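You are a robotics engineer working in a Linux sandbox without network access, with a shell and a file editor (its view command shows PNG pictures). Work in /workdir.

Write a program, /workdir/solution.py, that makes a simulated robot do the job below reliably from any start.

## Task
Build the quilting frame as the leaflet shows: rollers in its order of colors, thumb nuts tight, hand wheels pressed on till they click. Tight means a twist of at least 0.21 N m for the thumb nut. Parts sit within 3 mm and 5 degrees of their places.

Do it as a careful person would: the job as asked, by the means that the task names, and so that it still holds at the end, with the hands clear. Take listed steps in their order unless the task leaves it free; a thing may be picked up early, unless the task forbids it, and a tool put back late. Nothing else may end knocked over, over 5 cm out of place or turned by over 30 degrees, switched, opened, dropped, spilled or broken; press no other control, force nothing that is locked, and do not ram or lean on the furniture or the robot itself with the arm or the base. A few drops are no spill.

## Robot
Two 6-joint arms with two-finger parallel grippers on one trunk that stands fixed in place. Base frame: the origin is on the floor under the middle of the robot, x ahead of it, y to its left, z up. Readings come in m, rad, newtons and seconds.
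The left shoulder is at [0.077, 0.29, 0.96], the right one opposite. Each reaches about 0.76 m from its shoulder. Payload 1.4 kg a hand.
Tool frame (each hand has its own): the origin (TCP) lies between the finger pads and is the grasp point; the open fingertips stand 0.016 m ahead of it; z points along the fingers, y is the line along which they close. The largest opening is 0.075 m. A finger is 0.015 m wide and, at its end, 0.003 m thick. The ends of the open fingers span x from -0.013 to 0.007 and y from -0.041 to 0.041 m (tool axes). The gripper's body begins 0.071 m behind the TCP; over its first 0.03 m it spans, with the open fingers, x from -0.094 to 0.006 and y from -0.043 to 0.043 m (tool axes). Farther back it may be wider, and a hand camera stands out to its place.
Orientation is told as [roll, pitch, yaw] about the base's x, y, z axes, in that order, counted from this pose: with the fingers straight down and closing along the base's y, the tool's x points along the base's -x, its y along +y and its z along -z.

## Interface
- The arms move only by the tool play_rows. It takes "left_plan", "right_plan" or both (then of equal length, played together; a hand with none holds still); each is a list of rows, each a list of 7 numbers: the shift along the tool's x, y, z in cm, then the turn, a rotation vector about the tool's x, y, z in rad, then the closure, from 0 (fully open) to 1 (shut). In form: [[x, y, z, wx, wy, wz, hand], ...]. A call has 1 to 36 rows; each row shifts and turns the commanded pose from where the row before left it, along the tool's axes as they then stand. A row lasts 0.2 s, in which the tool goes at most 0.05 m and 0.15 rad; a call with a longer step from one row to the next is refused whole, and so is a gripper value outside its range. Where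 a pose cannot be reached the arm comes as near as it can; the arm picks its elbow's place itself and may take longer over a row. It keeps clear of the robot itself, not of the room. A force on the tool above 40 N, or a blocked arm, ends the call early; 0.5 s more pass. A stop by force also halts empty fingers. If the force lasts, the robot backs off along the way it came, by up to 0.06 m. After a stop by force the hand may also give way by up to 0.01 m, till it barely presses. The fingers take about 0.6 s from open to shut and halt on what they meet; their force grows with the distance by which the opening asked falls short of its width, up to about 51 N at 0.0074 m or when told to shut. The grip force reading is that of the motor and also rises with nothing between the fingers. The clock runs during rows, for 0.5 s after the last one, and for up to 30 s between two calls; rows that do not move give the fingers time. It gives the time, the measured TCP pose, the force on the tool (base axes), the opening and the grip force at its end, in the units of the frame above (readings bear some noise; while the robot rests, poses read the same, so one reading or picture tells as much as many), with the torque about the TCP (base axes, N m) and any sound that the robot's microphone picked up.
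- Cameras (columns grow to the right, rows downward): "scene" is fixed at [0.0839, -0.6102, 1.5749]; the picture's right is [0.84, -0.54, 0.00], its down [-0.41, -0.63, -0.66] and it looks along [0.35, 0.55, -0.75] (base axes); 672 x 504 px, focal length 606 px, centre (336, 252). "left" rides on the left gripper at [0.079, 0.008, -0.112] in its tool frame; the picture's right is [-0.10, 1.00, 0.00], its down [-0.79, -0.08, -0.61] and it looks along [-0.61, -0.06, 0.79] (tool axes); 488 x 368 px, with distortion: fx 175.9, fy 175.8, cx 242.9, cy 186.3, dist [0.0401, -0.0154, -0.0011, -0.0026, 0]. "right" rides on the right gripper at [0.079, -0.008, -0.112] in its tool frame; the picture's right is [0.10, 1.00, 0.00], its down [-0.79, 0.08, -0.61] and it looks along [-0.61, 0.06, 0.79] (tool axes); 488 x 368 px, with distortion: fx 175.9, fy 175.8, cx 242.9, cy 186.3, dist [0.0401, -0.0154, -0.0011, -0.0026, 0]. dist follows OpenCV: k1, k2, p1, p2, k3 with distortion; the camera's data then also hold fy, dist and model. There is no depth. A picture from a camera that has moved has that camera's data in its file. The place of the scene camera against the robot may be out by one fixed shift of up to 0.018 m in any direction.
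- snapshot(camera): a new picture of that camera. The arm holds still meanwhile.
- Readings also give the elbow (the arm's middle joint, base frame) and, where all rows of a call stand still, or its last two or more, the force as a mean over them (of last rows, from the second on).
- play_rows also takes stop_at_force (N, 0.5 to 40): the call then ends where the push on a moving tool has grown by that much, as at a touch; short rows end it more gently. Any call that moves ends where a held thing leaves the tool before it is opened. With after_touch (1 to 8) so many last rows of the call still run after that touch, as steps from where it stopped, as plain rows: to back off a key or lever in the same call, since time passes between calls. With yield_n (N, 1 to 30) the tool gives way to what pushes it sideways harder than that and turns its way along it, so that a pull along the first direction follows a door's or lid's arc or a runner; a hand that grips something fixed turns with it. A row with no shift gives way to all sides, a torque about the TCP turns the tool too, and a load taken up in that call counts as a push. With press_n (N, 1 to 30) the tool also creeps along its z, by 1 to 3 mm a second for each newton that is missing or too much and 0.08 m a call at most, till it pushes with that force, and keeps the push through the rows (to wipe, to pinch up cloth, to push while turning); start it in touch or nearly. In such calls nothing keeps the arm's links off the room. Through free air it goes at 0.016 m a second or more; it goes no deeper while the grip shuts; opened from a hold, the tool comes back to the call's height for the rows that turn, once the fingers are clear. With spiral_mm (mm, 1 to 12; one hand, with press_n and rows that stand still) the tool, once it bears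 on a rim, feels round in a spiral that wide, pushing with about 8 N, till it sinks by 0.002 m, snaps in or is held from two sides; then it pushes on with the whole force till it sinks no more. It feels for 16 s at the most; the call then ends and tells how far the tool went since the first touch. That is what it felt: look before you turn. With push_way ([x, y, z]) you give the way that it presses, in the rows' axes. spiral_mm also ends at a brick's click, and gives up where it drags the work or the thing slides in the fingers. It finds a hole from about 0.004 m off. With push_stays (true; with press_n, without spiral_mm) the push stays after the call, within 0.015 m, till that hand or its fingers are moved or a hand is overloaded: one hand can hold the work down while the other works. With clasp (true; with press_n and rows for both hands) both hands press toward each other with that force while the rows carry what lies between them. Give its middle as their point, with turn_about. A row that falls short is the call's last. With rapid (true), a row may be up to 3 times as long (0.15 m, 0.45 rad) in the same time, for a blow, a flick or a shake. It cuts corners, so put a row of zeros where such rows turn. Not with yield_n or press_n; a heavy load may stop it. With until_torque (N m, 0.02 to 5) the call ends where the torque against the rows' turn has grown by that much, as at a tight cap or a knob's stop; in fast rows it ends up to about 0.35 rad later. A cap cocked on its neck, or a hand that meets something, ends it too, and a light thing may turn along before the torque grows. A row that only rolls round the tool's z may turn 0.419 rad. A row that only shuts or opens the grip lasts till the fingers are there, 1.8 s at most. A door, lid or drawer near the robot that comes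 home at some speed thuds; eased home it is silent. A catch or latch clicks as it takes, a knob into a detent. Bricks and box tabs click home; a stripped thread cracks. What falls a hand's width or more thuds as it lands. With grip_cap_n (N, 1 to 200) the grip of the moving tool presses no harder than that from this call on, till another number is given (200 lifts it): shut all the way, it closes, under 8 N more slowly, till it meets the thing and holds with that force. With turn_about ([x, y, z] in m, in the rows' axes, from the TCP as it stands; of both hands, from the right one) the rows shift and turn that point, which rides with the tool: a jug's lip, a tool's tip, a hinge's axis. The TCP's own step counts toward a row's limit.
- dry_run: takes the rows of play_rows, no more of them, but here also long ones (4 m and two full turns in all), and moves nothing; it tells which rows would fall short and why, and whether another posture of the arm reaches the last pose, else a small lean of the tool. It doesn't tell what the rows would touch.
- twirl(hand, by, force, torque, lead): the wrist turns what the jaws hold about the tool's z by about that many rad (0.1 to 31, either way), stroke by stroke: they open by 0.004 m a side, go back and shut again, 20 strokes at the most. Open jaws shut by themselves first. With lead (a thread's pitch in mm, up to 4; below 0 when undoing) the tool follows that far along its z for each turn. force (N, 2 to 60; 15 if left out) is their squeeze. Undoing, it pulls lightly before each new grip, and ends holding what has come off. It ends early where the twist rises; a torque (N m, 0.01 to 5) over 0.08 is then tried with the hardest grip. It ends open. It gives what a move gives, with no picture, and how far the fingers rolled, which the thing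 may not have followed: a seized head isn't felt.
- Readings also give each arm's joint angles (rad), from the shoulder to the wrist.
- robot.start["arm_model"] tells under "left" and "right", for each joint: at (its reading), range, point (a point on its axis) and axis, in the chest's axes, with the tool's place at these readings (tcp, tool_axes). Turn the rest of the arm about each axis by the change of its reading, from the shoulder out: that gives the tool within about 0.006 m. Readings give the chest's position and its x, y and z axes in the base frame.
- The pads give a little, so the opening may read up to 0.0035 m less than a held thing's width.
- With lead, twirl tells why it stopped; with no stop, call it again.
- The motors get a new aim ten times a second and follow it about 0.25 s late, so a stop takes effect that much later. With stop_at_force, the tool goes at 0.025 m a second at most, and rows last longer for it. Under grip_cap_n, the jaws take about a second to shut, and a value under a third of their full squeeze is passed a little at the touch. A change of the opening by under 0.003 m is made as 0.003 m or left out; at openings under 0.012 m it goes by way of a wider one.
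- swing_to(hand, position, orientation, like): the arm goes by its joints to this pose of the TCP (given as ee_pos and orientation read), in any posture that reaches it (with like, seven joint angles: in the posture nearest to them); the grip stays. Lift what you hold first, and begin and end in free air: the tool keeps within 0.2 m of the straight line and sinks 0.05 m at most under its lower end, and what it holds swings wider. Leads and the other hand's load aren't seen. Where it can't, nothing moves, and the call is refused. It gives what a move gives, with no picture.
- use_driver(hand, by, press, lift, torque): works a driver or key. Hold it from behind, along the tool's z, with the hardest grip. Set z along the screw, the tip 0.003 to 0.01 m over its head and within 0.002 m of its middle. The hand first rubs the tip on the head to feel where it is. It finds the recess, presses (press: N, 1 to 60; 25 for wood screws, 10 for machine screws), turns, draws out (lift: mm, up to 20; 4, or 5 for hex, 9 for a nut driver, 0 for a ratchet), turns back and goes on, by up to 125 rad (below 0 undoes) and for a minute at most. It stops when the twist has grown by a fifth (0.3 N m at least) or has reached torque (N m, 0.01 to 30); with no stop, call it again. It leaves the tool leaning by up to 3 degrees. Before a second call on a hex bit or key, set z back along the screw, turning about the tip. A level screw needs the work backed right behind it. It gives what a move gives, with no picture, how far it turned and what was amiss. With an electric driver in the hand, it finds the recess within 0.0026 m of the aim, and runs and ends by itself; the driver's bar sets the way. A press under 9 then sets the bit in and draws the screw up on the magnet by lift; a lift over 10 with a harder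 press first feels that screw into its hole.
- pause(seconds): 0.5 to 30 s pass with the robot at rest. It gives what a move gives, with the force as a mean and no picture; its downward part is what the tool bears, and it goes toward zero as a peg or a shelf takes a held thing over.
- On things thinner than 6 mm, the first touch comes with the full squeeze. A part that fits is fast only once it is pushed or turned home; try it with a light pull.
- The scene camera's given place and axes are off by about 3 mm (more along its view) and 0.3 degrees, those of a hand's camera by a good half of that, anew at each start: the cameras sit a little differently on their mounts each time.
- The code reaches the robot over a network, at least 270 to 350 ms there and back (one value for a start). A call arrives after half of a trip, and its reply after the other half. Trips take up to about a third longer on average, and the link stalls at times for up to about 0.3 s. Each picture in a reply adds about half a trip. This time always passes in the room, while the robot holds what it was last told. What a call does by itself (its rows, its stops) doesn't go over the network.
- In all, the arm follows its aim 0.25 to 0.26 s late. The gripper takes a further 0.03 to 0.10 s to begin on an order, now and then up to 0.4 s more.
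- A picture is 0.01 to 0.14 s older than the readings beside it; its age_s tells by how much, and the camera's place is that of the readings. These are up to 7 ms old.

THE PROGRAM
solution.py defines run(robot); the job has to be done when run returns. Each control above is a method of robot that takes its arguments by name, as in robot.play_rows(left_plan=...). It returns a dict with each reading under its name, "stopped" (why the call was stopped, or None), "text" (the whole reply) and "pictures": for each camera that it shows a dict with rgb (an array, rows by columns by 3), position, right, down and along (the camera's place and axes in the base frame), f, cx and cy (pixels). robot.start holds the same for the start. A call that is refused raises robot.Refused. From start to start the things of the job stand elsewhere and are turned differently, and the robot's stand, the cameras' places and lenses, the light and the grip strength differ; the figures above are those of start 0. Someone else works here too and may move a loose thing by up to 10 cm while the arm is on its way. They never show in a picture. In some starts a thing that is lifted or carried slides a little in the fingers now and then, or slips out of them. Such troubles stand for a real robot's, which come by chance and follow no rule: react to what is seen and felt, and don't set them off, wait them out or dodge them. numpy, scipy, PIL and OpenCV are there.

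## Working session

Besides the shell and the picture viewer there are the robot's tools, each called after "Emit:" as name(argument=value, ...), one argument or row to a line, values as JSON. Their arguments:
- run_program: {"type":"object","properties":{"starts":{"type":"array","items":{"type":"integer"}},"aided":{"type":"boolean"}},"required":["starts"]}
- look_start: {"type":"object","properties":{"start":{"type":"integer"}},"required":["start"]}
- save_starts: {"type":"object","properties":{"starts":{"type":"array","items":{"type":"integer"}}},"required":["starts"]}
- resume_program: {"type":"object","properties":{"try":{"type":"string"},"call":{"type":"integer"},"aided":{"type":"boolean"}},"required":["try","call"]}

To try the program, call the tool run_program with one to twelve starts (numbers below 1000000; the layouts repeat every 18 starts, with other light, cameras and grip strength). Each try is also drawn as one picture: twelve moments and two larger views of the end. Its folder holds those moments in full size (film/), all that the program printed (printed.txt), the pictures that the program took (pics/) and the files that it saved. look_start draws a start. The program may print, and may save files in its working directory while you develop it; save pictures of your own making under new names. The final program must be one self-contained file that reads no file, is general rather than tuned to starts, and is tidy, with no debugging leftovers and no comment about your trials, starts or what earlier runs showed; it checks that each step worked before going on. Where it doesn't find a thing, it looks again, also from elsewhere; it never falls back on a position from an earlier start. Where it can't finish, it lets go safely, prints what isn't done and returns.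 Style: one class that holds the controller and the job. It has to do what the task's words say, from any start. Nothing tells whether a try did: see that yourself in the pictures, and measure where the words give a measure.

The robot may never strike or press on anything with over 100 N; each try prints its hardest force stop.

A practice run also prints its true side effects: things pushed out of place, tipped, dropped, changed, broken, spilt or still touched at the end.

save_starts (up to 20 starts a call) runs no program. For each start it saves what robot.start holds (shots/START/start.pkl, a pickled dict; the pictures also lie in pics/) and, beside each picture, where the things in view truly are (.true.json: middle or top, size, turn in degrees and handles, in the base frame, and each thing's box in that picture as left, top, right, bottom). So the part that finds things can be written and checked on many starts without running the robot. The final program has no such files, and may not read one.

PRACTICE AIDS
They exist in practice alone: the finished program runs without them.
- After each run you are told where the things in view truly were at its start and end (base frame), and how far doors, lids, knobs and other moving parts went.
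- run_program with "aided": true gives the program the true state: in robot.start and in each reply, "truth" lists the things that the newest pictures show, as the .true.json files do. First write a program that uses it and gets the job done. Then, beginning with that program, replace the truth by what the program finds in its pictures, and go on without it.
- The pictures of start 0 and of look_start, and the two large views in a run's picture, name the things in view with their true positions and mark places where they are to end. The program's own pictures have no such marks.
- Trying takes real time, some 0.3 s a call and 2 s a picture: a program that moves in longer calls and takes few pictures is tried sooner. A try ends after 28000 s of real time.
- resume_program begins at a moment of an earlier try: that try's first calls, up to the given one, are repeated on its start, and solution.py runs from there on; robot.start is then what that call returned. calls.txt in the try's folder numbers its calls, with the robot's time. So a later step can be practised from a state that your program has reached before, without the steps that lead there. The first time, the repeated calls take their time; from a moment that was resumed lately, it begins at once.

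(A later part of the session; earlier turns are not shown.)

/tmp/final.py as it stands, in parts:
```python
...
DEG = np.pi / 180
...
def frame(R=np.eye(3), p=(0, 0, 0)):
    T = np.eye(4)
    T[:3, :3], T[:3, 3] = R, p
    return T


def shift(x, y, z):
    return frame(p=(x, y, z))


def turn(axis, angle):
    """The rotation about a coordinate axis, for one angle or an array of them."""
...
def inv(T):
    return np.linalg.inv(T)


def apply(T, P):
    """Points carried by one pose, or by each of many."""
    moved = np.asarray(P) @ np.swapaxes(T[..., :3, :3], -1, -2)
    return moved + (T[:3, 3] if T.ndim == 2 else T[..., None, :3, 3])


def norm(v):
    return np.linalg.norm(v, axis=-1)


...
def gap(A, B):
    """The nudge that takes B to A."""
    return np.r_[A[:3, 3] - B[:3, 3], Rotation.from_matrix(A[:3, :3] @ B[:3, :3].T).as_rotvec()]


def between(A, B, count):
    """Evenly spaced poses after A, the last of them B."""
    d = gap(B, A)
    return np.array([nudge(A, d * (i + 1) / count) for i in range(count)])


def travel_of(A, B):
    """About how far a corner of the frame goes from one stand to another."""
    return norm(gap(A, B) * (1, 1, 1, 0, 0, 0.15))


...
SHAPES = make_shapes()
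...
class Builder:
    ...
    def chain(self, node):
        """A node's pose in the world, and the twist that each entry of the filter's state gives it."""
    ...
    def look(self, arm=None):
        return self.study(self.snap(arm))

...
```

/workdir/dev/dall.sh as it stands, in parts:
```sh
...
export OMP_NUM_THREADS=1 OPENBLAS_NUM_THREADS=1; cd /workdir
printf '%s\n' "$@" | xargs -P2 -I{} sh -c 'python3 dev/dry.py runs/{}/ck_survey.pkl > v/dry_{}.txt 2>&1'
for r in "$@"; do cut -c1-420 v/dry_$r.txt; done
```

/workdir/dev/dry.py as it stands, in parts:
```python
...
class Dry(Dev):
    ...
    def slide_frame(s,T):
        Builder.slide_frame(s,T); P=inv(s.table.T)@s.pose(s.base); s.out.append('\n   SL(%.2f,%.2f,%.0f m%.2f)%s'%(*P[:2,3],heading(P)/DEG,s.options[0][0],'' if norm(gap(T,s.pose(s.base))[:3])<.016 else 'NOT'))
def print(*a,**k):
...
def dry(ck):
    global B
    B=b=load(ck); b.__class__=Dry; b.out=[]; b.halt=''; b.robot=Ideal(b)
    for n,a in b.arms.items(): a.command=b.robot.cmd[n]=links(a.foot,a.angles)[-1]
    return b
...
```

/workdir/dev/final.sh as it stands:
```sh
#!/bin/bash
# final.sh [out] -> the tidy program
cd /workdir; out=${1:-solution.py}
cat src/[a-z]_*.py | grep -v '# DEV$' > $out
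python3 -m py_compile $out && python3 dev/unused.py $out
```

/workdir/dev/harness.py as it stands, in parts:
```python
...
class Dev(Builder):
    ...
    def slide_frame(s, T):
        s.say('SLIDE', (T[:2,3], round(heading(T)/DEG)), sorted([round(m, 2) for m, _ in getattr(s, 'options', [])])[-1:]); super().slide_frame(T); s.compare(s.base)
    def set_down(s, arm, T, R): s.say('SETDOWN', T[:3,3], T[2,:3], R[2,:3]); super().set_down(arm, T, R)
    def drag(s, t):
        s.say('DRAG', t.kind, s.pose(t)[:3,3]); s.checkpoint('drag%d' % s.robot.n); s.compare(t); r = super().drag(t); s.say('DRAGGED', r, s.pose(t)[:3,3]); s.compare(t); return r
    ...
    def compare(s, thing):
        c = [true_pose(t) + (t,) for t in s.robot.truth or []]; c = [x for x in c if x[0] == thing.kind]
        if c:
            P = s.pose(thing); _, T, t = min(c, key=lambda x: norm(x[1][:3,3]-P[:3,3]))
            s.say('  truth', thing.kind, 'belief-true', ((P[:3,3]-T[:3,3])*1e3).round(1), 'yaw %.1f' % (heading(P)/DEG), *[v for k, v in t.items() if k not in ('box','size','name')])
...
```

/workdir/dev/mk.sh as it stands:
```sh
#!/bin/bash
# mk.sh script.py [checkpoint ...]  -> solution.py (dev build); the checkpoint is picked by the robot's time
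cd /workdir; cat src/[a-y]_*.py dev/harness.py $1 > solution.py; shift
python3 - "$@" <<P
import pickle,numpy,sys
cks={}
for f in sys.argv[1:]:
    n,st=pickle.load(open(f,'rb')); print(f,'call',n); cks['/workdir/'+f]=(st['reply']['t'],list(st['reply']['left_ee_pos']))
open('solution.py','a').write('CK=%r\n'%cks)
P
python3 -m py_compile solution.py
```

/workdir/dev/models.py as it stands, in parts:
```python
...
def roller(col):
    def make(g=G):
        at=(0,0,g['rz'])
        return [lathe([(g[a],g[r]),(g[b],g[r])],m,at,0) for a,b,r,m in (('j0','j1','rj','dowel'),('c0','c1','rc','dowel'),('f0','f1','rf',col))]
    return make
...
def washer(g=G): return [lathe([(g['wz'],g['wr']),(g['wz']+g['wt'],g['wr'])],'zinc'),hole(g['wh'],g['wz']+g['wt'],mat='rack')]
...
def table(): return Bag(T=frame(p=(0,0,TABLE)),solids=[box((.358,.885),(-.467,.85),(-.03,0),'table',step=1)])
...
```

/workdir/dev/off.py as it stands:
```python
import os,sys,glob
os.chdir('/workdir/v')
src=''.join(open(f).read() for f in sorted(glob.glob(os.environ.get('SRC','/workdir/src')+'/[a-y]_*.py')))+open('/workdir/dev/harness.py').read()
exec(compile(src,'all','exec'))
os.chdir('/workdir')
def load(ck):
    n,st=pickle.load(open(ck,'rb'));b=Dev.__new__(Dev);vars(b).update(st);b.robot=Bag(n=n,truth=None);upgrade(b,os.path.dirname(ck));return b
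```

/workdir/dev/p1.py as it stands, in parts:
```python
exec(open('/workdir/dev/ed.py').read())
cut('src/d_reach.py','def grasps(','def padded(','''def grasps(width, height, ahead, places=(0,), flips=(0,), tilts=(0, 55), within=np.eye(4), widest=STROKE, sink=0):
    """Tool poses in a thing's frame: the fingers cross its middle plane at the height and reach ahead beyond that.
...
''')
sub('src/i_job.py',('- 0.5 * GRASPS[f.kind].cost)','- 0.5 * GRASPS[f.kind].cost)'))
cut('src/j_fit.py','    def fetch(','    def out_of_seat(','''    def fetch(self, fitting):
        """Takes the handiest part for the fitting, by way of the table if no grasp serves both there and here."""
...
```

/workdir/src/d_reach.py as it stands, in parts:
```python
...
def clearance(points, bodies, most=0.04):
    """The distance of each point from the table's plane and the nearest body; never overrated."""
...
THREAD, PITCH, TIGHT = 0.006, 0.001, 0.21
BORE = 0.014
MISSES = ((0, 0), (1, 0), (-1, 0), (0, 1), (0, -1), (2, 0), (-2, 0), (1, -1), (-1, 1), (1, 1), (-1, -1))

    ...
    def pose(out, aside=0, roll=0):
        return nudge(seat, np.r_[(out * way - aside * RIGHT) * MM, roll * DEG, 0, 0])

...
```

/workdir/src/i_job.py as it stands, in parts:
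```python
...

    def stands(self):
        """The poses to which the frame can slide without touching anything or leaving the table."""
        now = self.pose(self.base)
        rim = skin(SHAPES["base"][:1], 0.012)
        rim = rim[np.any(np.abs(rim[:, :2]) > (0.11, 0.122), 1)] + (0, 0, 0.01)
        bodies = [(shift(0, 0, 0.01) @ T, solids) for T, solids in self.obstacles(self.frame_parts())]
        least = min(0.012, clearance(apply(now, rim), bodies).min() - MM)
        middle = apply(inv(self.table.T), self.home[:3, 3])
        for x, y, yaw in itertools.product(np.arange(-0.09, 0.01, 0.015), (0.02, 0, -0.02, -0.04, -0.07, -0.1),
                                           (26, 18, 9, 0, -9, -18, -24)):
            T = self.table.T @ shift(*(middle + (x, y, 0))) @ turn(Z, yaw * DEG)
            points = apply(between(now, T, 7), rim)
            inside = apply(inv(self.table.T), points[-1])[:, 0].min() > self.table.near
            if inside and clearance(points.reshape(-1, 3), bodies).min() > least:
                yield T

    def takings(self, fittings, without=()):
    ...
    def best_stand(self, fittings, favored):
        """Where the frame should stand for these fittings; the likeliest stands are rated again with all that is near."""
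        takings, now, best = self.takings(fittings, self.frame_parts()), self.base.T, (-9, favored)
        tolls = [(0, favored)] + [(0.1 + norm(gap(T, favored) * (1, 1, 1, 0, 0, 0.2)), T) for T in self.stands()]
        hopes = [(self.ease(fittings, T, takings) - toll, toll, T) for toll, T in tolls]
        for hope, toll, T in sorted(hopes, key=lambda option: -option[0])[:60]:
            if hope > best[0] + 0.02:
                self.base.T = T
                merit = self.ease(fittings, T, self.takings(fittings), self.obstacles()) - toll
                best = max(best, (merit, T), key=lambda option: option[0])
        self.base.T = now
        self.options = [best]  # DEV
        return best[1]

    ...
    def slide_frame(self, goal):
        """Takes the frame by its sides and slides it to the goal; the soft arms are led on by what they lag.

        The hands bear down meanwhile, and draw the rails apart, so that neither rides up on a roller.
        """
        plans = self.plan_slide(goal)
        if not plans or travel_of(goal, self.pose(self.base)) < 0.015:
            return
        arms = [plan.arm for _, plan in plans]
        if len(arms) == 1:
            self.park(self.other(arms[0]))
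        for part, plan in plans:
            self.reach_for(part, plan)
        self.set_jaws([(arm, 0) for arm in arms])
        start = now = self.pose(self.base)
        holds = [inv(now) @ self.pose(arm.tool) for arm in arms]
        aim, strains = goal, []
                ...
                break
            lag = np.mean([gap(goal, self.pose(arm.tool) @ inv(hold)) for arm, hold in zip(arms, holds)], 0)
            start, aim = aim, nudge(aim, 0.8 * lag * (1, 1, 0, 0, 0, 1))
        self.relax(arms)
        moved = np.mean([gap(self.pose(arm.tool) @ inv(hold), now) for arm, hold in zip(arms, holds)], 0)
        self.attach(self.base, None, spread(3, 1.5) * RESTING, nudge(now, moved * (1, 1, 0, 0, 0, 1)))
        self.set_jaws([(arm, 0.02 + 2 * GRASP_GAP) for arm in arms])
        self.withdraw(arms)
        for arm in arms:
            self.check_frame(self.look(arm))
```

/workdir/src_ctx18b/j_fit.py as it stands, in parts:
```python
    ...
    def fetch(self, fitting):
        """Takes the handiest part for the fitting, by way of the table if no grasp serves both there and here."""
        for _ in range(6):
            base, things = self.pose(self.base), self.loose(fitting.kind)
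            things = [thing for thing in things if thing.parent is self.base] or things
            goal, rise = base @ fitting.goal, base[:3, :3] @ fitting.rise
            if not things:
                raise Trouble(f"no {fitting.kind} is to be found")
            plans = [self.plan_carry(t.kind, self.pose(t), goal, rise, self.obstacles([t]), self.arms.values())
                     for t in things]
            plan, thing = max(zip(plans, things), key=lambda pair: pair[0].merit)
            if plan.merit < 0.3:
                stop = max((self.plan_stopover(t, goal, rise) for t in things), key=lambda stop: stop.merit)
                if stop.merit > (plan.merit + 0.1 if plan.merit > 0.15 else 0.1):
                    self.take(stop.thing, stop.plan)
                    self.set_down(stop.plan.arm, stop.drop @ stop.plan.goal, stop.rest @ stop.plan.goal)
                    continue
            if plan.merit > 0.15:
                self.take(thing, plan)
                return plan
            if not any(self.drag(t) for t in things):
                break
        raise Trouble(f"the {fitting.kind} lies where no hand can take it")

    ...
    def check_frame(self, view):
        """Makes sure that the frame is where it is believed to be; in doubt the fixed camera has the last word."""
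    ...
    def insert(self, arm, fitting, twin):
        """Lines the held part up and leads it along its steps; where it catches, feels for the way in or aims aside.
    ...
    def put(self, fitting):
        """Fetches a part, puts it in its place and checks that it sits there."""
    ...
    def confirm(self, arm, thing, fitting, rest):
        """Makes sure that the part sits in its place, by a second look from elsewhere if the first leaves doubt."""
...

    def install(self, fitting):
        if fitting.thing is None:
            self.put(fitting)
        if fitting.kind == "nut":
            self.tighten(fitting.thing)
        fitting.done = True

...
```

```bash
cd /workdir && cat > /tmp/e1.py <<'EOF'
import sys; sys.path.insert(0,'dev'); from ed import *
sub('src/i_job.py',
('''        """The poses to which the frame can slide without touching anything or leaving the table."""
''','''        """The poses to which the frame can slide on its feet without touching anything, and how far it juts over the edge."""
'''),
('''        for x, y, yaw in itertools.product(np.arange(-0.09, 0.01, 0.015), (0.02, 0, -0.02, -0.04, -0.07, -0.1),
                                           (26, 18, 9, 0, -9, -18, -24)):
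            T = self.table.T @ shift(*(middle + (x, y, 0))) @ turn(Z, yaw * DEG)
            points = apply(between(now, T, 7), rim)
            inside = apply(inv(self.table.T), points[-1])[:, 0].min() > self.table.near
            if inside and clearance(points.reshape(-1, 3), bodies).min() > least:
                yield T
''','''        for y, yaw in itertools.product((0.02, 0, -0.02, -0.04, -0.07, -0.1), np.array([26, 18, 9, 0, -9, -18, -24, -30]) * DEG):
            flush = self.table.near - apply(turn(Z, yaw), rim)[:, 0].min()
            nearest = flush - FEET_INSET * (np.cos(yaw) + abs(np.sin(yaw)))
            for x in np.unique(np.maximum(middle[0] + np.arange(-0.09, 0.01, 0.015), nearest)):
                T = self.table.T @ shift(x, middle[1] + y, middle[2]) @ turn(Z, yaw)
                if clearance(apply(between(now, T, 7), rim).reshape(-1, 3), bodies).min() > least:
                    yield T, max(flush - x, 0)
'''),
('''        tolls = [(0, favored)] + [(0.1 + norm(gap(T, favored) * (1, 1, 1, 0, 0, 0.2)), T) for T in self.stands()]
''','''        tolls = [(0, favored)] + [(0.1 + norm(gap(T, favored) * (1, 1, 1, 0, 0, 0.2)) + 12 * jut, T) for T, jut in self.stands()]
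'''),
('''        The hands bear down meanwhile, and draw the rails apart, so that neither rides up on a roller.
''','''        The hands bear down meanwhile, and draw the rails apart, so that neither rides up on a roller. Tells whether it slid.
'''),
('''        if not plans or travel_of(goal, self.pose(self.base)) < 0.015:
            return
''','''        if not plans or travel_of(goal, self.pose(self.base)) < 0.015:
            return False
'''),
('''        for arm in arms:
            self.check_frame(self.look(arm))''','''        for arm in arms:
            self.check_frame(self.look(arm))
        return True'''))
sub('src/d_reach.py',('''BORE = 0.014
''','''BORE, FEET_INSET = 0.014, 0.011
'''))
sub('src/j_fit.py',
('''        """Takes the handiest part for the fitting, by way of the table if no grasp serves both there and here."""
''','''        """Takes the handiest part for the fitting, by way of the table if no grasp serves both there and here.

        Failing that, it draws a part nearer or slides the frame.
        """
'''),
('''            if not any(self.drag(t) for t in things):
                break
''','''            if not any(self.drag(t) for t in things) and not self.slide_frame(self.best_stand([fitting], base)):
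                break
'''),
('''    def install(self, fitting):
        if fitting.thing is None:
            self.put(fitting)
''','''    def check_washer(self, seat):
        """Makes sure that the washer still lies under this seat of a nut, and puts one there if it has come off."""
        fitting = min((f for f in itertools.chain(*self.stages) if f.kind == "washer"), key=lambda f: norm(gap(f.seat, seat)[:3]))
        washer, fitting.thing, fitting.done = fitting.thing, None, False
        if washer:
            washer.seat = None
            self.confirm(None, washer, fitting, fitting.rest)
        self.install(fitting)

    def install(self, fitting):
        if fitting.thing is None:
            if fitting.kind == "nut":
                self.check_washer(fitting.seat)
            self.put(fitting)
'''))
sub('dev/harness.py',("super().slide_frame(T); s.compare(s.base)","r = super().slide_frame(T); s.compare(s.base); return r"))
sub('dev/dry.py',("Builder.slide_frame(s,T); P=","r=Builder.slide_frame(s,T); P="),("<.016 else 'NOT'))","<.016 else 'NOT')); return r"))
EOF
python3 /tmp/e1.py && sed -n 70,120p dev/harness.py && time dev/dall.sh 037_start141 037_start143
```

```text
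                for p, x in zip((e.pixels+.5)*k-.5, np.abs(r)):
                    if abs(p).max() < 5000: cv2.circle(im, tuple(np.rint(p*8).astype(int)), 6, (0,255,0) if x < .5 else (0,255,255) if x < 1 else (0,0,255), -1, cv2.LINE_AA, 3)
            cv2.imwrite(f'o{view.n:04d}.jpg', im[::-1, ::-1] if view.arm else im, [1, 88])
    def steer(s, arm, T, **o):
        r = super().steer(arm, T, **o)
        s.say('  steer', arm.name[0], 'err', (gap(s.pose(arm.tool), T)*U).round(1), 'F', s.reply[arm.name+'_ft_force'], 'z %.1f' % ((s.pose(arm.tool)[2,3]-TABLE)*1e3))
        return r
    def take(s, thing, plan):
        s.say('TAKE', thing.kind, s.pose(thing)[:3,3], plan.arm.name, 'merit %.2f' % plan.merit, plan.grasp.pose[:3,3]*1e3, 'w %.0f tilt %.0f' % (plan.grasp.width*1e3, np.arccos(-(s.pose(thing) @ plan.start @ plan.grasp.pose)[2,2])/DEG))
        super().take(thing, plan); s.compare(thing)
    def release(s, arm, *a):
        t = arm.held; s.compare(t); super().release(arm, *a)
    def set_jaws(s, openings, **o):
        super().set_jaws(openings, **o)
        s.say('  jaws', [(a.name[0], round(w, 4), a.opening, s.reply[a.name+'_gripper_force']) for a, w in openings])
    def compare(s, thing):
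        c = [true_pose(t) + (t,) for t in s.robot.truth or []]; c = [x for x in c if x[0] == thing.kind]
        if c:
            P = s.pose(thing); _, T, t = min(c, key=lambda x: norm(x[1][:3,3]-P[:3,3]))
            s.say('  truth', thing.kind, 'belief-true', ((P[:3,3]-T[:3,3])*1e3).round(1), 'yaw %.1f' % (heading(P)/DEG), *[v for k, v in t.items() if k not in ('box','size','name')])
T0 = time.time()
_print = print
def print(*a, **k):
    if 'file' in k: return _print(*a, **k)
    log('PRINT', *a); _print(*a)
def upgrade(b, run=None):
    for name, node in [('scene', b.scene)] + [(n, a.lens) for n, a in b.arms.items()]:
        if not hasattr(node, 'usual'): node.usual = usual_color({'rgb': cv2.imread(f'{run}/pics/000_{name}.png')[..., ::-1]}) if run and os.path.exists(f'{run}/pics/000_{name}.png') else np.float32([95, 86, 72])
    for t in b.things: vars(t).setdefault('haunts', [vars(t).get('origin', t.T)]); vars(t).setdefault('sought', False)
    if len(b.stages) != 6: b.stages = make_stages([f.kind for f in b.stages[1]])
    for st, new in zip(b.stages, make_stages([f.kind for f in b.stages[1]])):
        for f, g in zip(st, new): vars(f).update({k: v for k, v in vars(g).items() if k not in ('thing', 'done')})
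    for a in b.arms.values(): vars(a).setdefault('grasp', None); vars(a).setdefault('flops', [])
    for t in b.things: vars(t).setdefault('origin', t.T); vars(t).setdefault('hunch', None)
    vars(b).setdefault('halt', ''); b.table.fence[0].paint = PAINT['robot']
def begin(robot, ck=None):
    if ck:
        n, st = pickle.load(open(ck, 'rb')); b = Dev.__new__(Dev); vars(b).update(st); b.robot = Proxy(robot, n)
        for a in b.arms.values(): vars(a).setdefault('trips', 5); vars(a).setdefault('way_out', None); vars(b).setdefault('heard', '')
        vars(b.table).setdefault('backdrop', [box((b.table.near, b.table.near + 0.5), both(1), (-0.03, 0), 'table'), b.table.fence[-1]]); upgrade(b, os.path.dirname(ck))
        return b
    return Dev(Proxy(robot))
def run(robot):
    import traceback
    def miss(f):
        st = pickle.load(open(f, 'rb'))[1]; s = robot.start
        if 'left_ee_pos' in s: return sum(norm(np.subtract(s[n + '_ee_pos'], st['reply'][n + '_ee_pos'])) for n in ARMS)
        return min([norm((links(a.foot, a.angles)[-1] @ a.mount)[:3, 3] - s['pictures'][n]['position']) for n, a in st['arms'].items() if n in s['pictures']] + [0.002])
    ck = min(CK, key=miss) if CK else None; log('CK', ck)
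    b = begin(robot, ck)
    try: script(b)
runs/037_start141/ck_survey.pkl calls 581 t 1696 cpu 106
   ch:r0.78/50 ch:r0.79/25 
   SL(0.51,-0.02,-24 m0.45) or:l0.92/20 wh:l0.88/20 bl:l0.61/18 
   SL(0.48,-0.02,0 m0.62) ra:r0.85/30 ra:r0.85/5 wa:l1.00/35 wa:l0.95/55 wa:l0.99/30 wa:l0.94/50 
   SL(0.48,-0.02,0 m1.04) nu:r1.00/45 l100/45 nu:r1.00/30 l230/0 
   SL(0.51,-0.10,-24 m1.75) nu:r1.00/15 r170/10 nu:r1.00/5 r230/0 
   SL(0.56,0.00,2 m0.39) wh:l0.95/25 S(0.40,0.00) wh:r0.86/20 back+ wh:l0.96/25 S(0.40,0.00) wh:r0.82/20 back+ wh:l0.88/35 S(0.40,0.00) wh:r0.81/25 back+ [The quilting frame is built.]
runs/037_start143/ck_survey.pkl calls 600 t 1741 cpu 103
   ch:r0.78/55 ch:r0.79/20 
   SL(0.51,-0.03,-24 m0.60) or:l0.93/20 wh:l0.91/18 bl:l0.89/18 
   SL(0.51,-0.03,-24 m0.18) 
   SL(0.50,-0.05,-9 m0.62) ra:r0.86/30 ra:r0.86/0 wa:l1.00/40 wa:l0.63/55 wa:l0.92/0 wa:l0.54/30 
   SL(0.48,0.01,0 m1.07) nu:r1.00/45 l120/40 nu:r1.00/20 l220/0 
   SL(0.51,-0.03,-18 m1.26) nu:r1.00/20 r150/30 nu:r0.57/50 r220/0 
   SL(0.56,-0.01,-4 m0.40) wh:l0.89/35 S(0.41,-0.18) wh:r0.89/15 back+ wh:l0.88/35 S(0.41,-0.18) wh:r0.89/15 back+ wh:l0.88/35 S(0.41,-0.18) wh:r0.77/25 back+ [The quilting frame is built.]
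real	1m47.609s
user	3m21.652s
sys	0m7.802s
```

```bash
cd /workdir && cat > /tmp/e2.py <<'EOF'
import sys; sys.path.insert(0,'dev'); from ed import *
sub('src/i_job.py',
('''    def stands(self):
        """The poses to which the frame can slide on its feet without touching anything, and how far it juts over the edge."""
''','''    def jut(self, T):
        """How far the frame would jut over the table's edge at this pose; below zero, how far it keeps from it."""
        return self.table.near - apply(inv(self.table.T) @ T, SHAPES["base"][0].corners)[:, 0].min()

    def stands(self):
        """The poses to which the frame can slide without touching anything, and with all its feet on the table."""
'''),
('''            flush = self.table.near - apply(turn(Z, yaw), rim)[:, 0].min()
            nearest = flush - FEET_INSET * (np.cos(yaw) + abs(np.sin(yaw)))
''','''            nearest = self.jut(self.table.T @ turn(Z, yaw)) - FEET_INSET * (np.cos(yaw) + abs(np.sin(yaw)))
'''),
('''                    yield T, max(flush - x, 0)
''','''                    yield T
'''),
('''        """Where the frame should stand for these fittings; the likeliest stands are rated again with all that is near."""
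''','''        """Where the frame should stand for these fittings; the likeliest stands are rated again with all that is near.

        It should not jut over the edge without need, and least of all while it creeps under the turning of nuts.
        """
'''),
('''        tolls = [(0, favored)] + [(0.1 + norm(gap(T, favored) * (1, 1, 1, 0, 0, 0.2)) + 12 * jut, T) for T, jut in self.stands()]
''','''        caution = 100 if fittings[0].kind == "nut" else 12
        tolls = [(0.1 * (T is not favored) + norm(gap(T, favored) * (1, 1, 1, 0, 0, 0.2)) + caution * max(self.jut(T), 0), T)
                 for T in [favored, *self.stands()]]
'''))
EOF
python3 /tmp/e2.py && time dev/dall.sh 037_start141 037_start143 $(cat dev/layouts.txt) > v/dall.txt 2>&1 &
sleep 570; cat /workdir/v/dall.txt | head -5; ls -t /workdir/v/dry_*.txt | head -20
```

```text
/workdir/v/dry_027_start45.txt
/workdir/v/dry_028_start60.txt
/workdir/v/dry_028_start62.txt
/workdir/v/dry_027_start43.txt
/workdir/v/dry_028_start58.txt
/workdir/v/dry_028_start59.txt
/workdir/v/dry_028_start56.txt
/workdir/v/dry_028_start57.txt
/workdir/v/dry_028_start54.txt
/workdir/v/dry_028_start55.txt
/workdir/v/dry_037_start141.txt
/workdir/v/dry_037_start143.txt
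/workdir/v/dry_034_start114.txt
/workdir/v/dry_034_start119.txt
/workdir/v/dry_027_start53.txt
/workdir/v/dry_027_start52.txt
/workdir/v/dry_024_start14.txt
/workdir/v/dry_027_start51.txt
/workdir/v/dry_024_start13.txt
/workdir/v/dry_028_start66.txt
```

```bash
cd /workdir && while pgrep -f dev/dry.py >/dev/null; do sleep 5; done; sleep 2; cut -c1-260 v/dall.txt | sed 's/\[The quilting frame is built.\]/OK/; s/runs\///; s/\/ck_survey.pkl//'
```

```text
037_start141 calls 581 t 1696 cpu 96
   ch:r0.78/50 ch:r0.79/25 
   SL(0.51,-0.02,-24 m0.45) or:l0.92/20 wh:l0.88/20 bl:l0.61/18 
   SL(0.48,-0.02,0 m0.62) ra:r0.85/30 ra:r0.85/5 wa:l1.00/35 wa:l0.95/55 wa:l0.99/30 wa:l0.94/50 
   SL(0.48,-0.02,0 m1.04) nu:r1.00/45 l100/45 nu:r1.00/30 l230/0 
   SL(0.51,-0.10,-24 m1.74) nu:r1.00/15 r170/10 nu:r1.00/5 r230/0 
   SL(0.56,0.00,2 m0.39) wh:l0.95/25 S(0.40,0.00) wh:r0.86/20 back+ wh:l0.96/25 S(0.40,0.00) wh:r0.82/20 back+ wh:l0.88/35 S(0.40,0.00) wh:r0.81/25 back+ OK
037_start143 calls 600 t 1743 cpu 95
   ch:r0.78/55 ch:r0.79/20 
   SL(0.51,-0.03,-24 m0.60) or:l0.93/20 wh:l0.91/18 bl:l0.89/18 
   SL(0.51,-0.03,-18 m0.18) ra:r0.67/45 ra:r0.86/0 wa:l1.00/45 wa:l1.00/55 wa:l1.00/10 wa:l0.54/30 
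   SL(0.48,0.01,0 m1.06) nu:r1.00/45 l120/40 nu:r1.00/20 l220/0 
   SL(0.48,-0.08,0 m1.25) nu:r1.00/20 r150/30 nu:r0.57/50 r220/0 
   SL(0.56,-0.01,-4 m0.40) wh:l0.89/35 S(0.41,-0.18) wh:r0.89/15 back+ wh:l0.88/35 S(0.41,-0.18) wh:r0.89/15 back+ wh:l0.88/35 S(0.41,-0.18) wh:r0.77/25 back+ OK
028_start54 calls 589 t 1700 cpu 133
   ch:r0.78/50 ch:r0.79/25 
   SL(0.52,-0.04,-18 m0.35) or:l0.53/18 wh:l0.69/15 bl:l0.66/22 
   SL(0.48,-0.05,0 m0.64) ra:r0.86/30 ra:r0.86/0 wa:l1.00/50 wa:l0.96/55 wa:l1.00/40 wa:l1.00/45 
   SL(0.48,-0.05,0 m1.10) nu:r1.00/45 l100/40 nu:r1.00/50 l230/0 
   SL(0.52,-0.12,-30 m1.39) nu:r1.00/15 r150/20 nu:r1.00/0 r220/0 
   SL(0.55,-0.02,5 m0.38) wh:l0.83/30 S(0.41,-0.18) wh:r0.80/25 back+ wh:l0.83/30 S(0.41,-0.18) wh:r0.81/25 back+ wh:l0.85/45 S(0.41,-0.18) wh:r0.80/25 back+ OK
028_start55 calls 603 t 1750 cpu 126
   ch:r0.78/55 ch:r0.79/20 
   SL(0.51,-0.03,-24 m0.66) or:l0.92/15 wh:l0.91/10 bl:l0.88/14 
   SL(0.51,-0.05,-18 m0.40) ra:r0.69/45 ra:r0.86/5 wa:l1.00/45 wa:l0.92/55 wa:l0.99/0 wa:l0.26/35 
   SL(0.49,-0.01,9 m1.11) nu:r1.00/50 l120/35 nu:r1.00/15 l230/0 
   SL(0.47,-0.08,-0 m1.04) nu:r1.00/25 r130/35 nu:r0.52/55 r220/0 
   SL(0.53,-0.01,-3 m0.39) wh:l0.94/25 S(0.40,0.18) wh:r0.75/30 back+ wh:l0.86/40 S(0.40,0.18) wh:r0.75/30 back+ wh:l0.94/20 S(0.40,0.18) wh:r0.74/30 back+ OK
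028_start56 calls 602 t 1760 cpu 83
   ch:r0.78/55 ch:r0.79/25 
   SL(0.51,-0.03,-24 m0.69) or:l0.93/18 wh:l0.91/15 bl:l0.89/15 
   SL(0.50,-0.04,-9 m0.65) ra:r0.86/40 ra:r0.86/15 wa:l1.00/35 wa:l1.00/55 wa:l1.00/25 wa:l1.00/50 
   SL(0.50,-0.02,9 m1.15) nu:r1.00/50 l120/40 nu:r1.00/15 l230/0 
   SL(0.51,-0.12,-24 m1.39) nu:r1.00/20 r160/25 nu:r1.00/45 r230/0 
   SL(0.56,-0.01,-2 m0.39) wh:l0.96/30 S(0.41,0.13) wh:r0.88/20 back+ wh:l0.97/25 S(0.41,0.13) wh:r0.88/20 back+ wh:l0.85/50 S(0.41,0.13) wh:r0.87/20 back+ OK
028_start57 calls 590 t 1724 cpu 76
   ch:r0.78/55 ch:r0.79/20 
   SL(0.53,-0.03,-24 m0.67) or:l0.92/20 wh:l0.90/20 bl:l0.88/20 
   SL(0.51,-0.03,-9 m0.65) ra:r0.86/35 ra:r0.85/5 wa:l1.00/35 wa:l1.00/55 wa:l1.00/20 wa:l1.00/45 
   SL(0.53,-0.01,26 m1.23) nu:r1.00/45 l130/30 nu:r1.00/5 l230/0 
   SL(0.53,-0.06,-24 m1.69) nu:r1.00/50 r170/10 nu:r1.00/45 r230/0 
   SL(0.56,0.01,1 m0.40) wh:r0.54/45 back+ wh:l0.85/35 S(0.45,-0.19) wh:r0.87/20 back+ wh:l0.93/20 S(0.42,0.17) wh:r0.76/30 back+ OK
028_start58 calls 640 t 1856 cpu 101
   ch:r0.38/55 ch:r0.79/20 
   SL(0.51,-0.03,-24 m0.62) or:l0.93/18 wh:l0.91/15 bl:l0.89/18 
   SL(0.50,-0.01,0 m0.60) ra:r0.85/35 ra:r0.85/5 wa:l1.00/35 wa:l0.93/55 wa:l1.00/25 wa:l0.78/30 Pr21/70 Pr26/60 Pr26/55 Pr26/50 
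   SL(0.48,0.01,-0 m1.12) nu:r1.00/50 l120/40 nu:r1.00/20 l220/0 
   SL(0.51,-0.11,-18 m1.29) nu:r1.00/20 r150/35 nu:r1.00/50 r220/0 
   SL(0.54,-0.01,-6 m0.40) wh:l0.79/30 S(0.41,-0.19) wh:r0.89/15 back+ wh:l0.81/35 S(0.41,-0.19) wh:r0.89/15 back+ wh:l0.79/30 S(0.41,-0.19) wh:r0.78/25 back+ OK
028_start59 calls 599 t 1752 cpu 96
   ch:r0.74/50 ch:r0.79/20 
   SL(0.53,-0.03,-18 m0.72) or:l0.92/10 wh:l0.91/5 bl:l0.89/11 
   SL(0.50,-0.03,-9 m0.65) ra:r0.85/35 ra:r0.85/10 wa:l1.00/45 wa:l0.98/55 wa:l1.00/30 wa:l1.00/25 
   SL(0.50,-0.01,9 m1.08) nu:r1.00/45 l120/40 nu:r1.00/20 l230/0 
   SL(0.51,-0.08,-24 m1.66) nu:r1.00/15 r170/10 nu:r1.00/50 r230/0 
   SL(0.56,-0.00,1 m0.39) wh:l0.95/30 S(0.41,-0.00) wh:r0.86/20 back+ wh:l0.95/25 S(0.41,-0.00) wh:r0.85/20 back+ wh:l0.85/45 S(0.41,-0.00) wh:r0.80/25 back+ OK
028_start60 calls 629 t 1829 cpu 100
   ch:r0.78/55 ch:r0.79/25 
   SL(0.50,-0.03,-24 m0.63) or:l0.93/20 wh:l0.91/20 bl:l0.88/20 
   SL(0.47,-0.03,0 m0.62) ra:r0.85/35 ra:r0.85/15 wa:l1.00/30 wa:l1.00/55 wa:l1.00/30 wa:l1.00/45 Pr26/65 Pr26/70 Pr26/50 
   SL(0.47,-0.03,0 m1.10) nu:r1.00/50 l100/40 nu:r1.00/50 l220/0 
   SL(0.50,-0.13,-18 m1.17) nu:r1.00/20 r130/35 nu:r1.00/0 r230/0 Pl26/55 Pl26/55 
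   SL(0.53,-0.03,-3 m0.39) wh:l0.95/30 S(0.40,0.17) wh:r0.69/35 back+ wh:l0.95/25 S(0.40,0.17) wh:r0.69/35 back+ wh:l0.86/50 S(0.40,0.17) wh:r0.69/35 back+ OK
027_start43 calls 599 t 1753 cpu 92
   ch:r0.78/50 ch:r0.79/20 
   SL(0.51,-0.04,-24 m0.66) or:l0.93/15 wh:l0.91/15 bl:l0.89/14 
   SL(0.50,-0.04,-9 m0.65) ra:r0.86/35 ra:r0.85/0 wa:l1.00/35 wa:l0.95/55 wa:l1.00/30 wa:l1.00/40 
   SL(0.51,-0.04,18 m1.05) nu:r1.00/45 l120/40 nu:r1.00/5 l220/0 
   SL(0.51,-0.09,-24 m1.48) nu:r1.00/25 r170/10 nu:r1.00/40 r220/0 
   SL(0.56,-0.02,2 m0.38) wh:l0.93/25 S(0.40,-0.06) wh:r0.82/25 back+ wh:l0.85/25 S(0.40,-0.06) wh:r0.81/25 back+ wh:l0.93/25 S(0.40,-0.06) wh:r0.81/25 back+ OK
028_start62 calls 597 t 1741 cpu 97
   ch:r0.78/55 ch:r0.79/20 
   SL(0.51,-0.00,-18 m0.72) or:l0.92/14 wh:l0.91/10 bl:l0.88/10 
   SL(0.50,-0.03,-9 m0.66) ra:r0.86/40 ra:r0.85/5 wa:l1.00/40 wa:l1.00/55 wa:l1.00/0 wa:l1.00/30 
   SL(0.50,-0.01,9 m1.08) nu:r1.00/50 l120/40 nu:r1.00/30 l230/0 
   SL(0.51,-0.11,-24 m1.60) nu:r1.00/50 r160/15 nu:r1.00/15 r230/0 
   SL(0.54,-0.00,-2 m0.39) wh:l0.75/35 S(0.40,-0.19) wh:r0.87/20 back+ wh:l0.75/35 S(0.40,-0.19) wh:r0.86/20 back+ wh:l0.76/50 S(0.44,-0.25) wh:r0.76/25 back+ OK
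027_start45 calls 599 t 1745 cpu 107
   ch:r0.78/50 ch:r0.79/20 
   SL(0.51,-0.01,-24 m0.69) or:l0.92/25 wh:l0.91/20 bl:l0.88/20 
   SL(0.47,0.01,0 m0.55) ra:r0.85/35 ra:r0.85/30 wa:l1.00/25 wa:l1.00/45 wa:l1.00/5 wa:l0.72/0 
   SL(0.48,0.01,-0 m1.13) nu:r1.00/50 l120/40 nu:r1.00/20 l220/0 
   SL(0.51,-0.11,-24 m1.64) nu:r1.00/15 r160/10 nu:r1.00/0 r230/0 
   SL(0.54,-0.01,-1 m0.39) wh:l0.93/25 S(0.41,0.18) wh:r0.75/30 back+ wh:l0.86/30 S(0.41,0.18) wh:r0.75/30 back+ wh:l0.94/20 S(0.41,0.18) wh:r0.75/30 back+ OK
028_start64 calls 599 t 1746 cpu 103
   ch:r0.78/50 ch:r0.79/15 
   SL(0.53,-0.03,-18 m0.70) or:l0.89/14 wh:l0.91/5 bl:l0.88/11 
   SL(0.50,-0.05,-9 m0.67) ra:r0.86/30 ra:r0.86/5 wa:l1.00/40 wa:l0.95/55 wa:l1.00/30 wa:l0.99/40 
   SL(0.50,-0.01,9 m1.20) nu:r1.00/45 l120/35 nu:r1.00/50 l230/0 
   SL(0.51,-0.11,-18 m1.61) nu:r1.00/15 r160/15 nu:r1.00/0 r230/0 
   SL(0.54,-0.01,-2 m0.39) wh:l0.77/35 S(0.40,-0.19) wh:r0.87/20 back+ wh:l0.77/35 S(0.40,-0.19) wh:r0.87/20 back+ wh:l0.80/50 S(0.45,-0.25) wh:r0.79/25 back+ OK
x83 calls 492 t 1439 cpu 79
   ch:r0.78/0 ch:r0.79/0 
   SL(0.55,-0.02,-3 m0.97) or:r0.98/0 wh:r0.97/14 bl:r0.98/10 
   SL(0.55,-0.02,-3 m0.26) ra:r0.85/0 ra:r0.85/0 wa:r0.89/55 wa:r0.84/55 wa:l1.00/50 wa:r0.57/40 
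   SL(0.55,-0.02,-3 m1.99) nu:r1.00/10 r220/5 nu:r1.00/0 r230/0 
   SL(0.55,-0.02,-3 m2.00) nu:r1.00/0 r220/0 nu:r1.00/20 r230/0 Pr26/55 
   SL(0.52,-0.06,19 m0.34) wh:r0.67/35 back+ wh:r0.64/45 back+ wh:r0.61/50 back+ OK
028_start66 calls 604 t 1764 cpu 118
   ch:r0.78/55 ch:r0.79/25 
   SL(0.53,-0.02,-18 m0.71) or:l0.92/10 wh:l0.91/10 bl:l0.88/10 
   SL(0.52,-0.04,-9 m0.66) ra:r0.85/40 ra:r0.85/15 wa:l1.00/35 wa:l0.96/55 wa:l1.00/0 wa:l1.00/25 
   SL(0.52,-0.02,18 m1.19) nu:r1.00/50 l120/30 nu:r1.00/15 l230/0 
   SL(0.52,-0.10,-24 m1.46) nu:r1.00/15 r150/20 nu:r1.00/0 r220/0 
   SL(0.56,0.01,2 m0.39) wh:l0.96/30 S(0.41,0.05) wh:r0.84/20 back+ wh:l0.94/20 S(0.41,0.05) wh:r0.81/20 back+ wh:l0.86/30 S(0.41,0.05) wh:r0.80/25 back+ OK
024_start13 calls 604 t 1749 cpu 109
   ch:r0.78/55 ch:r0.79/15 
   SL(0.52,-0.00,-18 m0.73) or:l0.90/14 wh:l0.90/10 bl:l0.88/14 
   SL(0.51,-0.01,-9 m0.46) ra:r0.82/45 ra:r0.85/10 wa:l1.00/35 wa:l1.00/55 wa:l0.99/0 wa:l0.35/35 
   SL(0.48,0.01,0 m1.19) nu:r1.00/50 l120/30 nu:r1.00/35 l220/0 
   SL(0.52,-0.08,-24 m1.44) nu:r1.00/15 r150/25 nu:r1.00/45 r220/0 
   SL(0.54,-0.00,-4 m0.39) wh:l0.83/35 S(0.41,-0.19) wh:r0.88/15 back+ wh:l0.83/35 S(0.41,-0.19) wh:r0.87/15 back+ wh:l0.83/35 S(0.41,-0.19) wh:r0.78/25 back+ OK
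024_start14 calls 619 t 1819 cpu 103
   ch:r0.77/15 S(0.41,-0.07) ch:l0.79/25 ch:r0.79/30 
   SL(0.53,-0.03,-24 m0.69) or:l0.93/14 wh:l0.91/10 bl:l0.89/10 
   SL(0.50,-0.05,-9 m0.64) ra:r0.86/40 ra:r0.86/5 wa:l1.00/35 wa:l1.00/55 wa:l1.00/20 wa:l0.41/20 
   SL(0.50,-0.01,9 m1.21) nu:r0.98/50 l140/40 nu:r1.00/20 l230/0 
   SL(0.53,-0.08,-30 m1.27) nu:r1.00/20 r140/30 nu:r1.00/30 r230/0 
   SL(0.57,-0.01,1 m0.39) wh:l0.93/30 S(0.41,0.05) wh:r0.86/20 back+ wh:l0.97/30 S(0.41,0.05) wh:r0.86/20 back+ wh:l0.94/20 S(0.41,0.05) wh:r0.86/20 back+ OK
027_start51 calls 582 t 1695 cpu 94
   ch:r0.78/50 ch:r0.79/25 
   SL(0.51,-0.01,-24 m0.46) or:l0.92/20 wh:l0.90/20 bl:l0.65/18 
   SL(0.49,-0.01,0 m0.62) ra:r0.86/30 ra:r0.85/5 wa:l1.00/35 wa:l0.95/55 wa:l0.99/20 wa:l0.98/55 
   SL(0.49,-0.01,0 m1.04) nu:r1.00/45 l100/45 nu:r1.00/15 l220/0 
   SL(0.52,-0.06,-24 m1.72) nu:r1.00/30 r170/10 nu:r1.00/40 r230/0 
   SL(0.56,0.01,4 m0.39) wh:l0.92/25 S(0.41,-0.01) wh:r0.86/20 back+ wh:l0.94/20 S(0.41,-0.01) wh:r0.84/20 back+ wh:l0.86/35 S(0.41,-0.01) wh:r0.81/25 back+ OK
027_start52 calls 598 t 1741 cpu 89
   ch:r0.78/50 ch:r0.79/20 
   SL(0.52,-0.01,-18 m0.59) or:l0.78/22 wh:l0.90/20 bl:l0.85/18 
   SL(0.51,-0.01,-9 m0.46) ra:r0.86/45 ra:r0.85/0 wa:l1.00/40 wa:l1.00/55 wa:l0.99/0 wa:l0.35/35 
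   SL(0.48,0.01,0 m1.10) nu:r1.00/45 l120/40 nu:r1.00/20 l220/0 
   SL(0.51,-0.11,-18 m1.49) nu:r1.00/15 r150/20 nu:r1.00/50 r230/0 
   SL(0.55,-0.01,-1 m0.39) wh:l0.83/35 S(0.41,-0.18) wh:r0.87/20 back+ wh:l0.83/35 S(0.41,-0.18) wh:r0.83/20 back+ wh:l0.97/25 S(0.41,0.18) wh:r0.76/30 back+ OK
027_start53 calls 601 t 1749 cpu 121
   ch:r0.78/55 ch:r0.79/20 
   SL(0.51,-0.03,-24 m0.69) or:l0.93/20 wh:l0.91/15 bl:l0.89/18 
   SL(0.51,-0.03,-18 m0.19) ra:r0.73/45 ra:r0.85/0 wa:l1.00/45 wa:l1.00/55 wa:l0.99/5 wa:l0.55/30 
   SL(0.48,0.01,0 m1.06) nu:r1.00/45 l120/40 nu:r1.00/20 l220/0 
   SL(0.51,-0.08,-18 m1.56) nu:r1.00/15 r160/20 nu:r0.69/50 r230/0 
   SL(0.55,-0.00,-4 m0.39) wh:l0.94/25 S(0.40,-0.00) wh:r0.89/15 back+ wh:l0.96/25 S(0.40,0.06) wh:r0.87/15 back+ wh:l0.86/30 S(0.40,0.12) wh:r0.77/25 back+ OK
```

```bash
cd /workdir
cp -r src src_ctx19a && dev/final.sh v/final_check.py && python3 -m py_compile v/final_check.py && dev/mk.sh dev/x0.py && python3 -m py_compile solution.py && tail -25 solution.py
```

```text
2396 lines; long: []
    for st, new in zip(b.stages, make_stages([f.kind for f in b.stages[1]])):
        for f, g in zip(st, new): vars(f).update({k: v for k, v in vars(g).items() if k not in ('thing', 'done')})
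    for a in b.arms.values(): vars(a).setdefault('grasp', None); vars(a).setdefault('flops', [])
    for t in b.things: vars(t).setdefault('origin', t.T); vars(t).setdefault('hunch', None)
    vars(b).setdefault('halt', ''); b.table.fence[0].paint = PAINT['robot']
def begin(robot, ck=None):
    if ck:
        n, st = pickle.load(open(ck, 'rb')); b = Dev.__new__(Dev); vars(b).update(st); b.robot = Proxy(robot, n)
        for a in b.arms.values(): vars(a).setdefault('trips', 5); vars(a).setdefault('way_out', None); vars(b).setdefault('heard', '')
        vars(b.table).setdefault('backdrop', [box((b.table.near, b.table.near + 0.5), both(1), (-0.03, 0), 'table'), b.table.fence[-1]]); upgrade(b, os.path.dirname(ck))
        return b
    return Dev(Proxy(robot))
def run(robot):
    import traceback
    def miss(f):
        st = pickle.load(open(f, 'rb'))[1]; s = robot.start
        if 'left_ee_pos' in s: return sum(norm(np.subtract(s[n + '_ee_pos'], st['reply'][n + '_ee_pos'])) for n in ARMS)
        return min([norm((links(a.foot, a.angles)[-1] @ a.mount)[:3, 3] - s['pictures'][n]['position']) for n, a in st['arms'].items() if n in s['pictures']] + [0.002])
    ck = min(CK, key=miss) if CK else None; log('CK', ck)
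    b = begin(robot, ck)
    try: script(b)
    except Exception: log(traceback.format_exc()); print(traceback.format_exc()[-500:])
    finally: pickle.dump(b.robot.rec, open('rec.pkl', 'wb'))
def script(b): b.build()
CK={}
```

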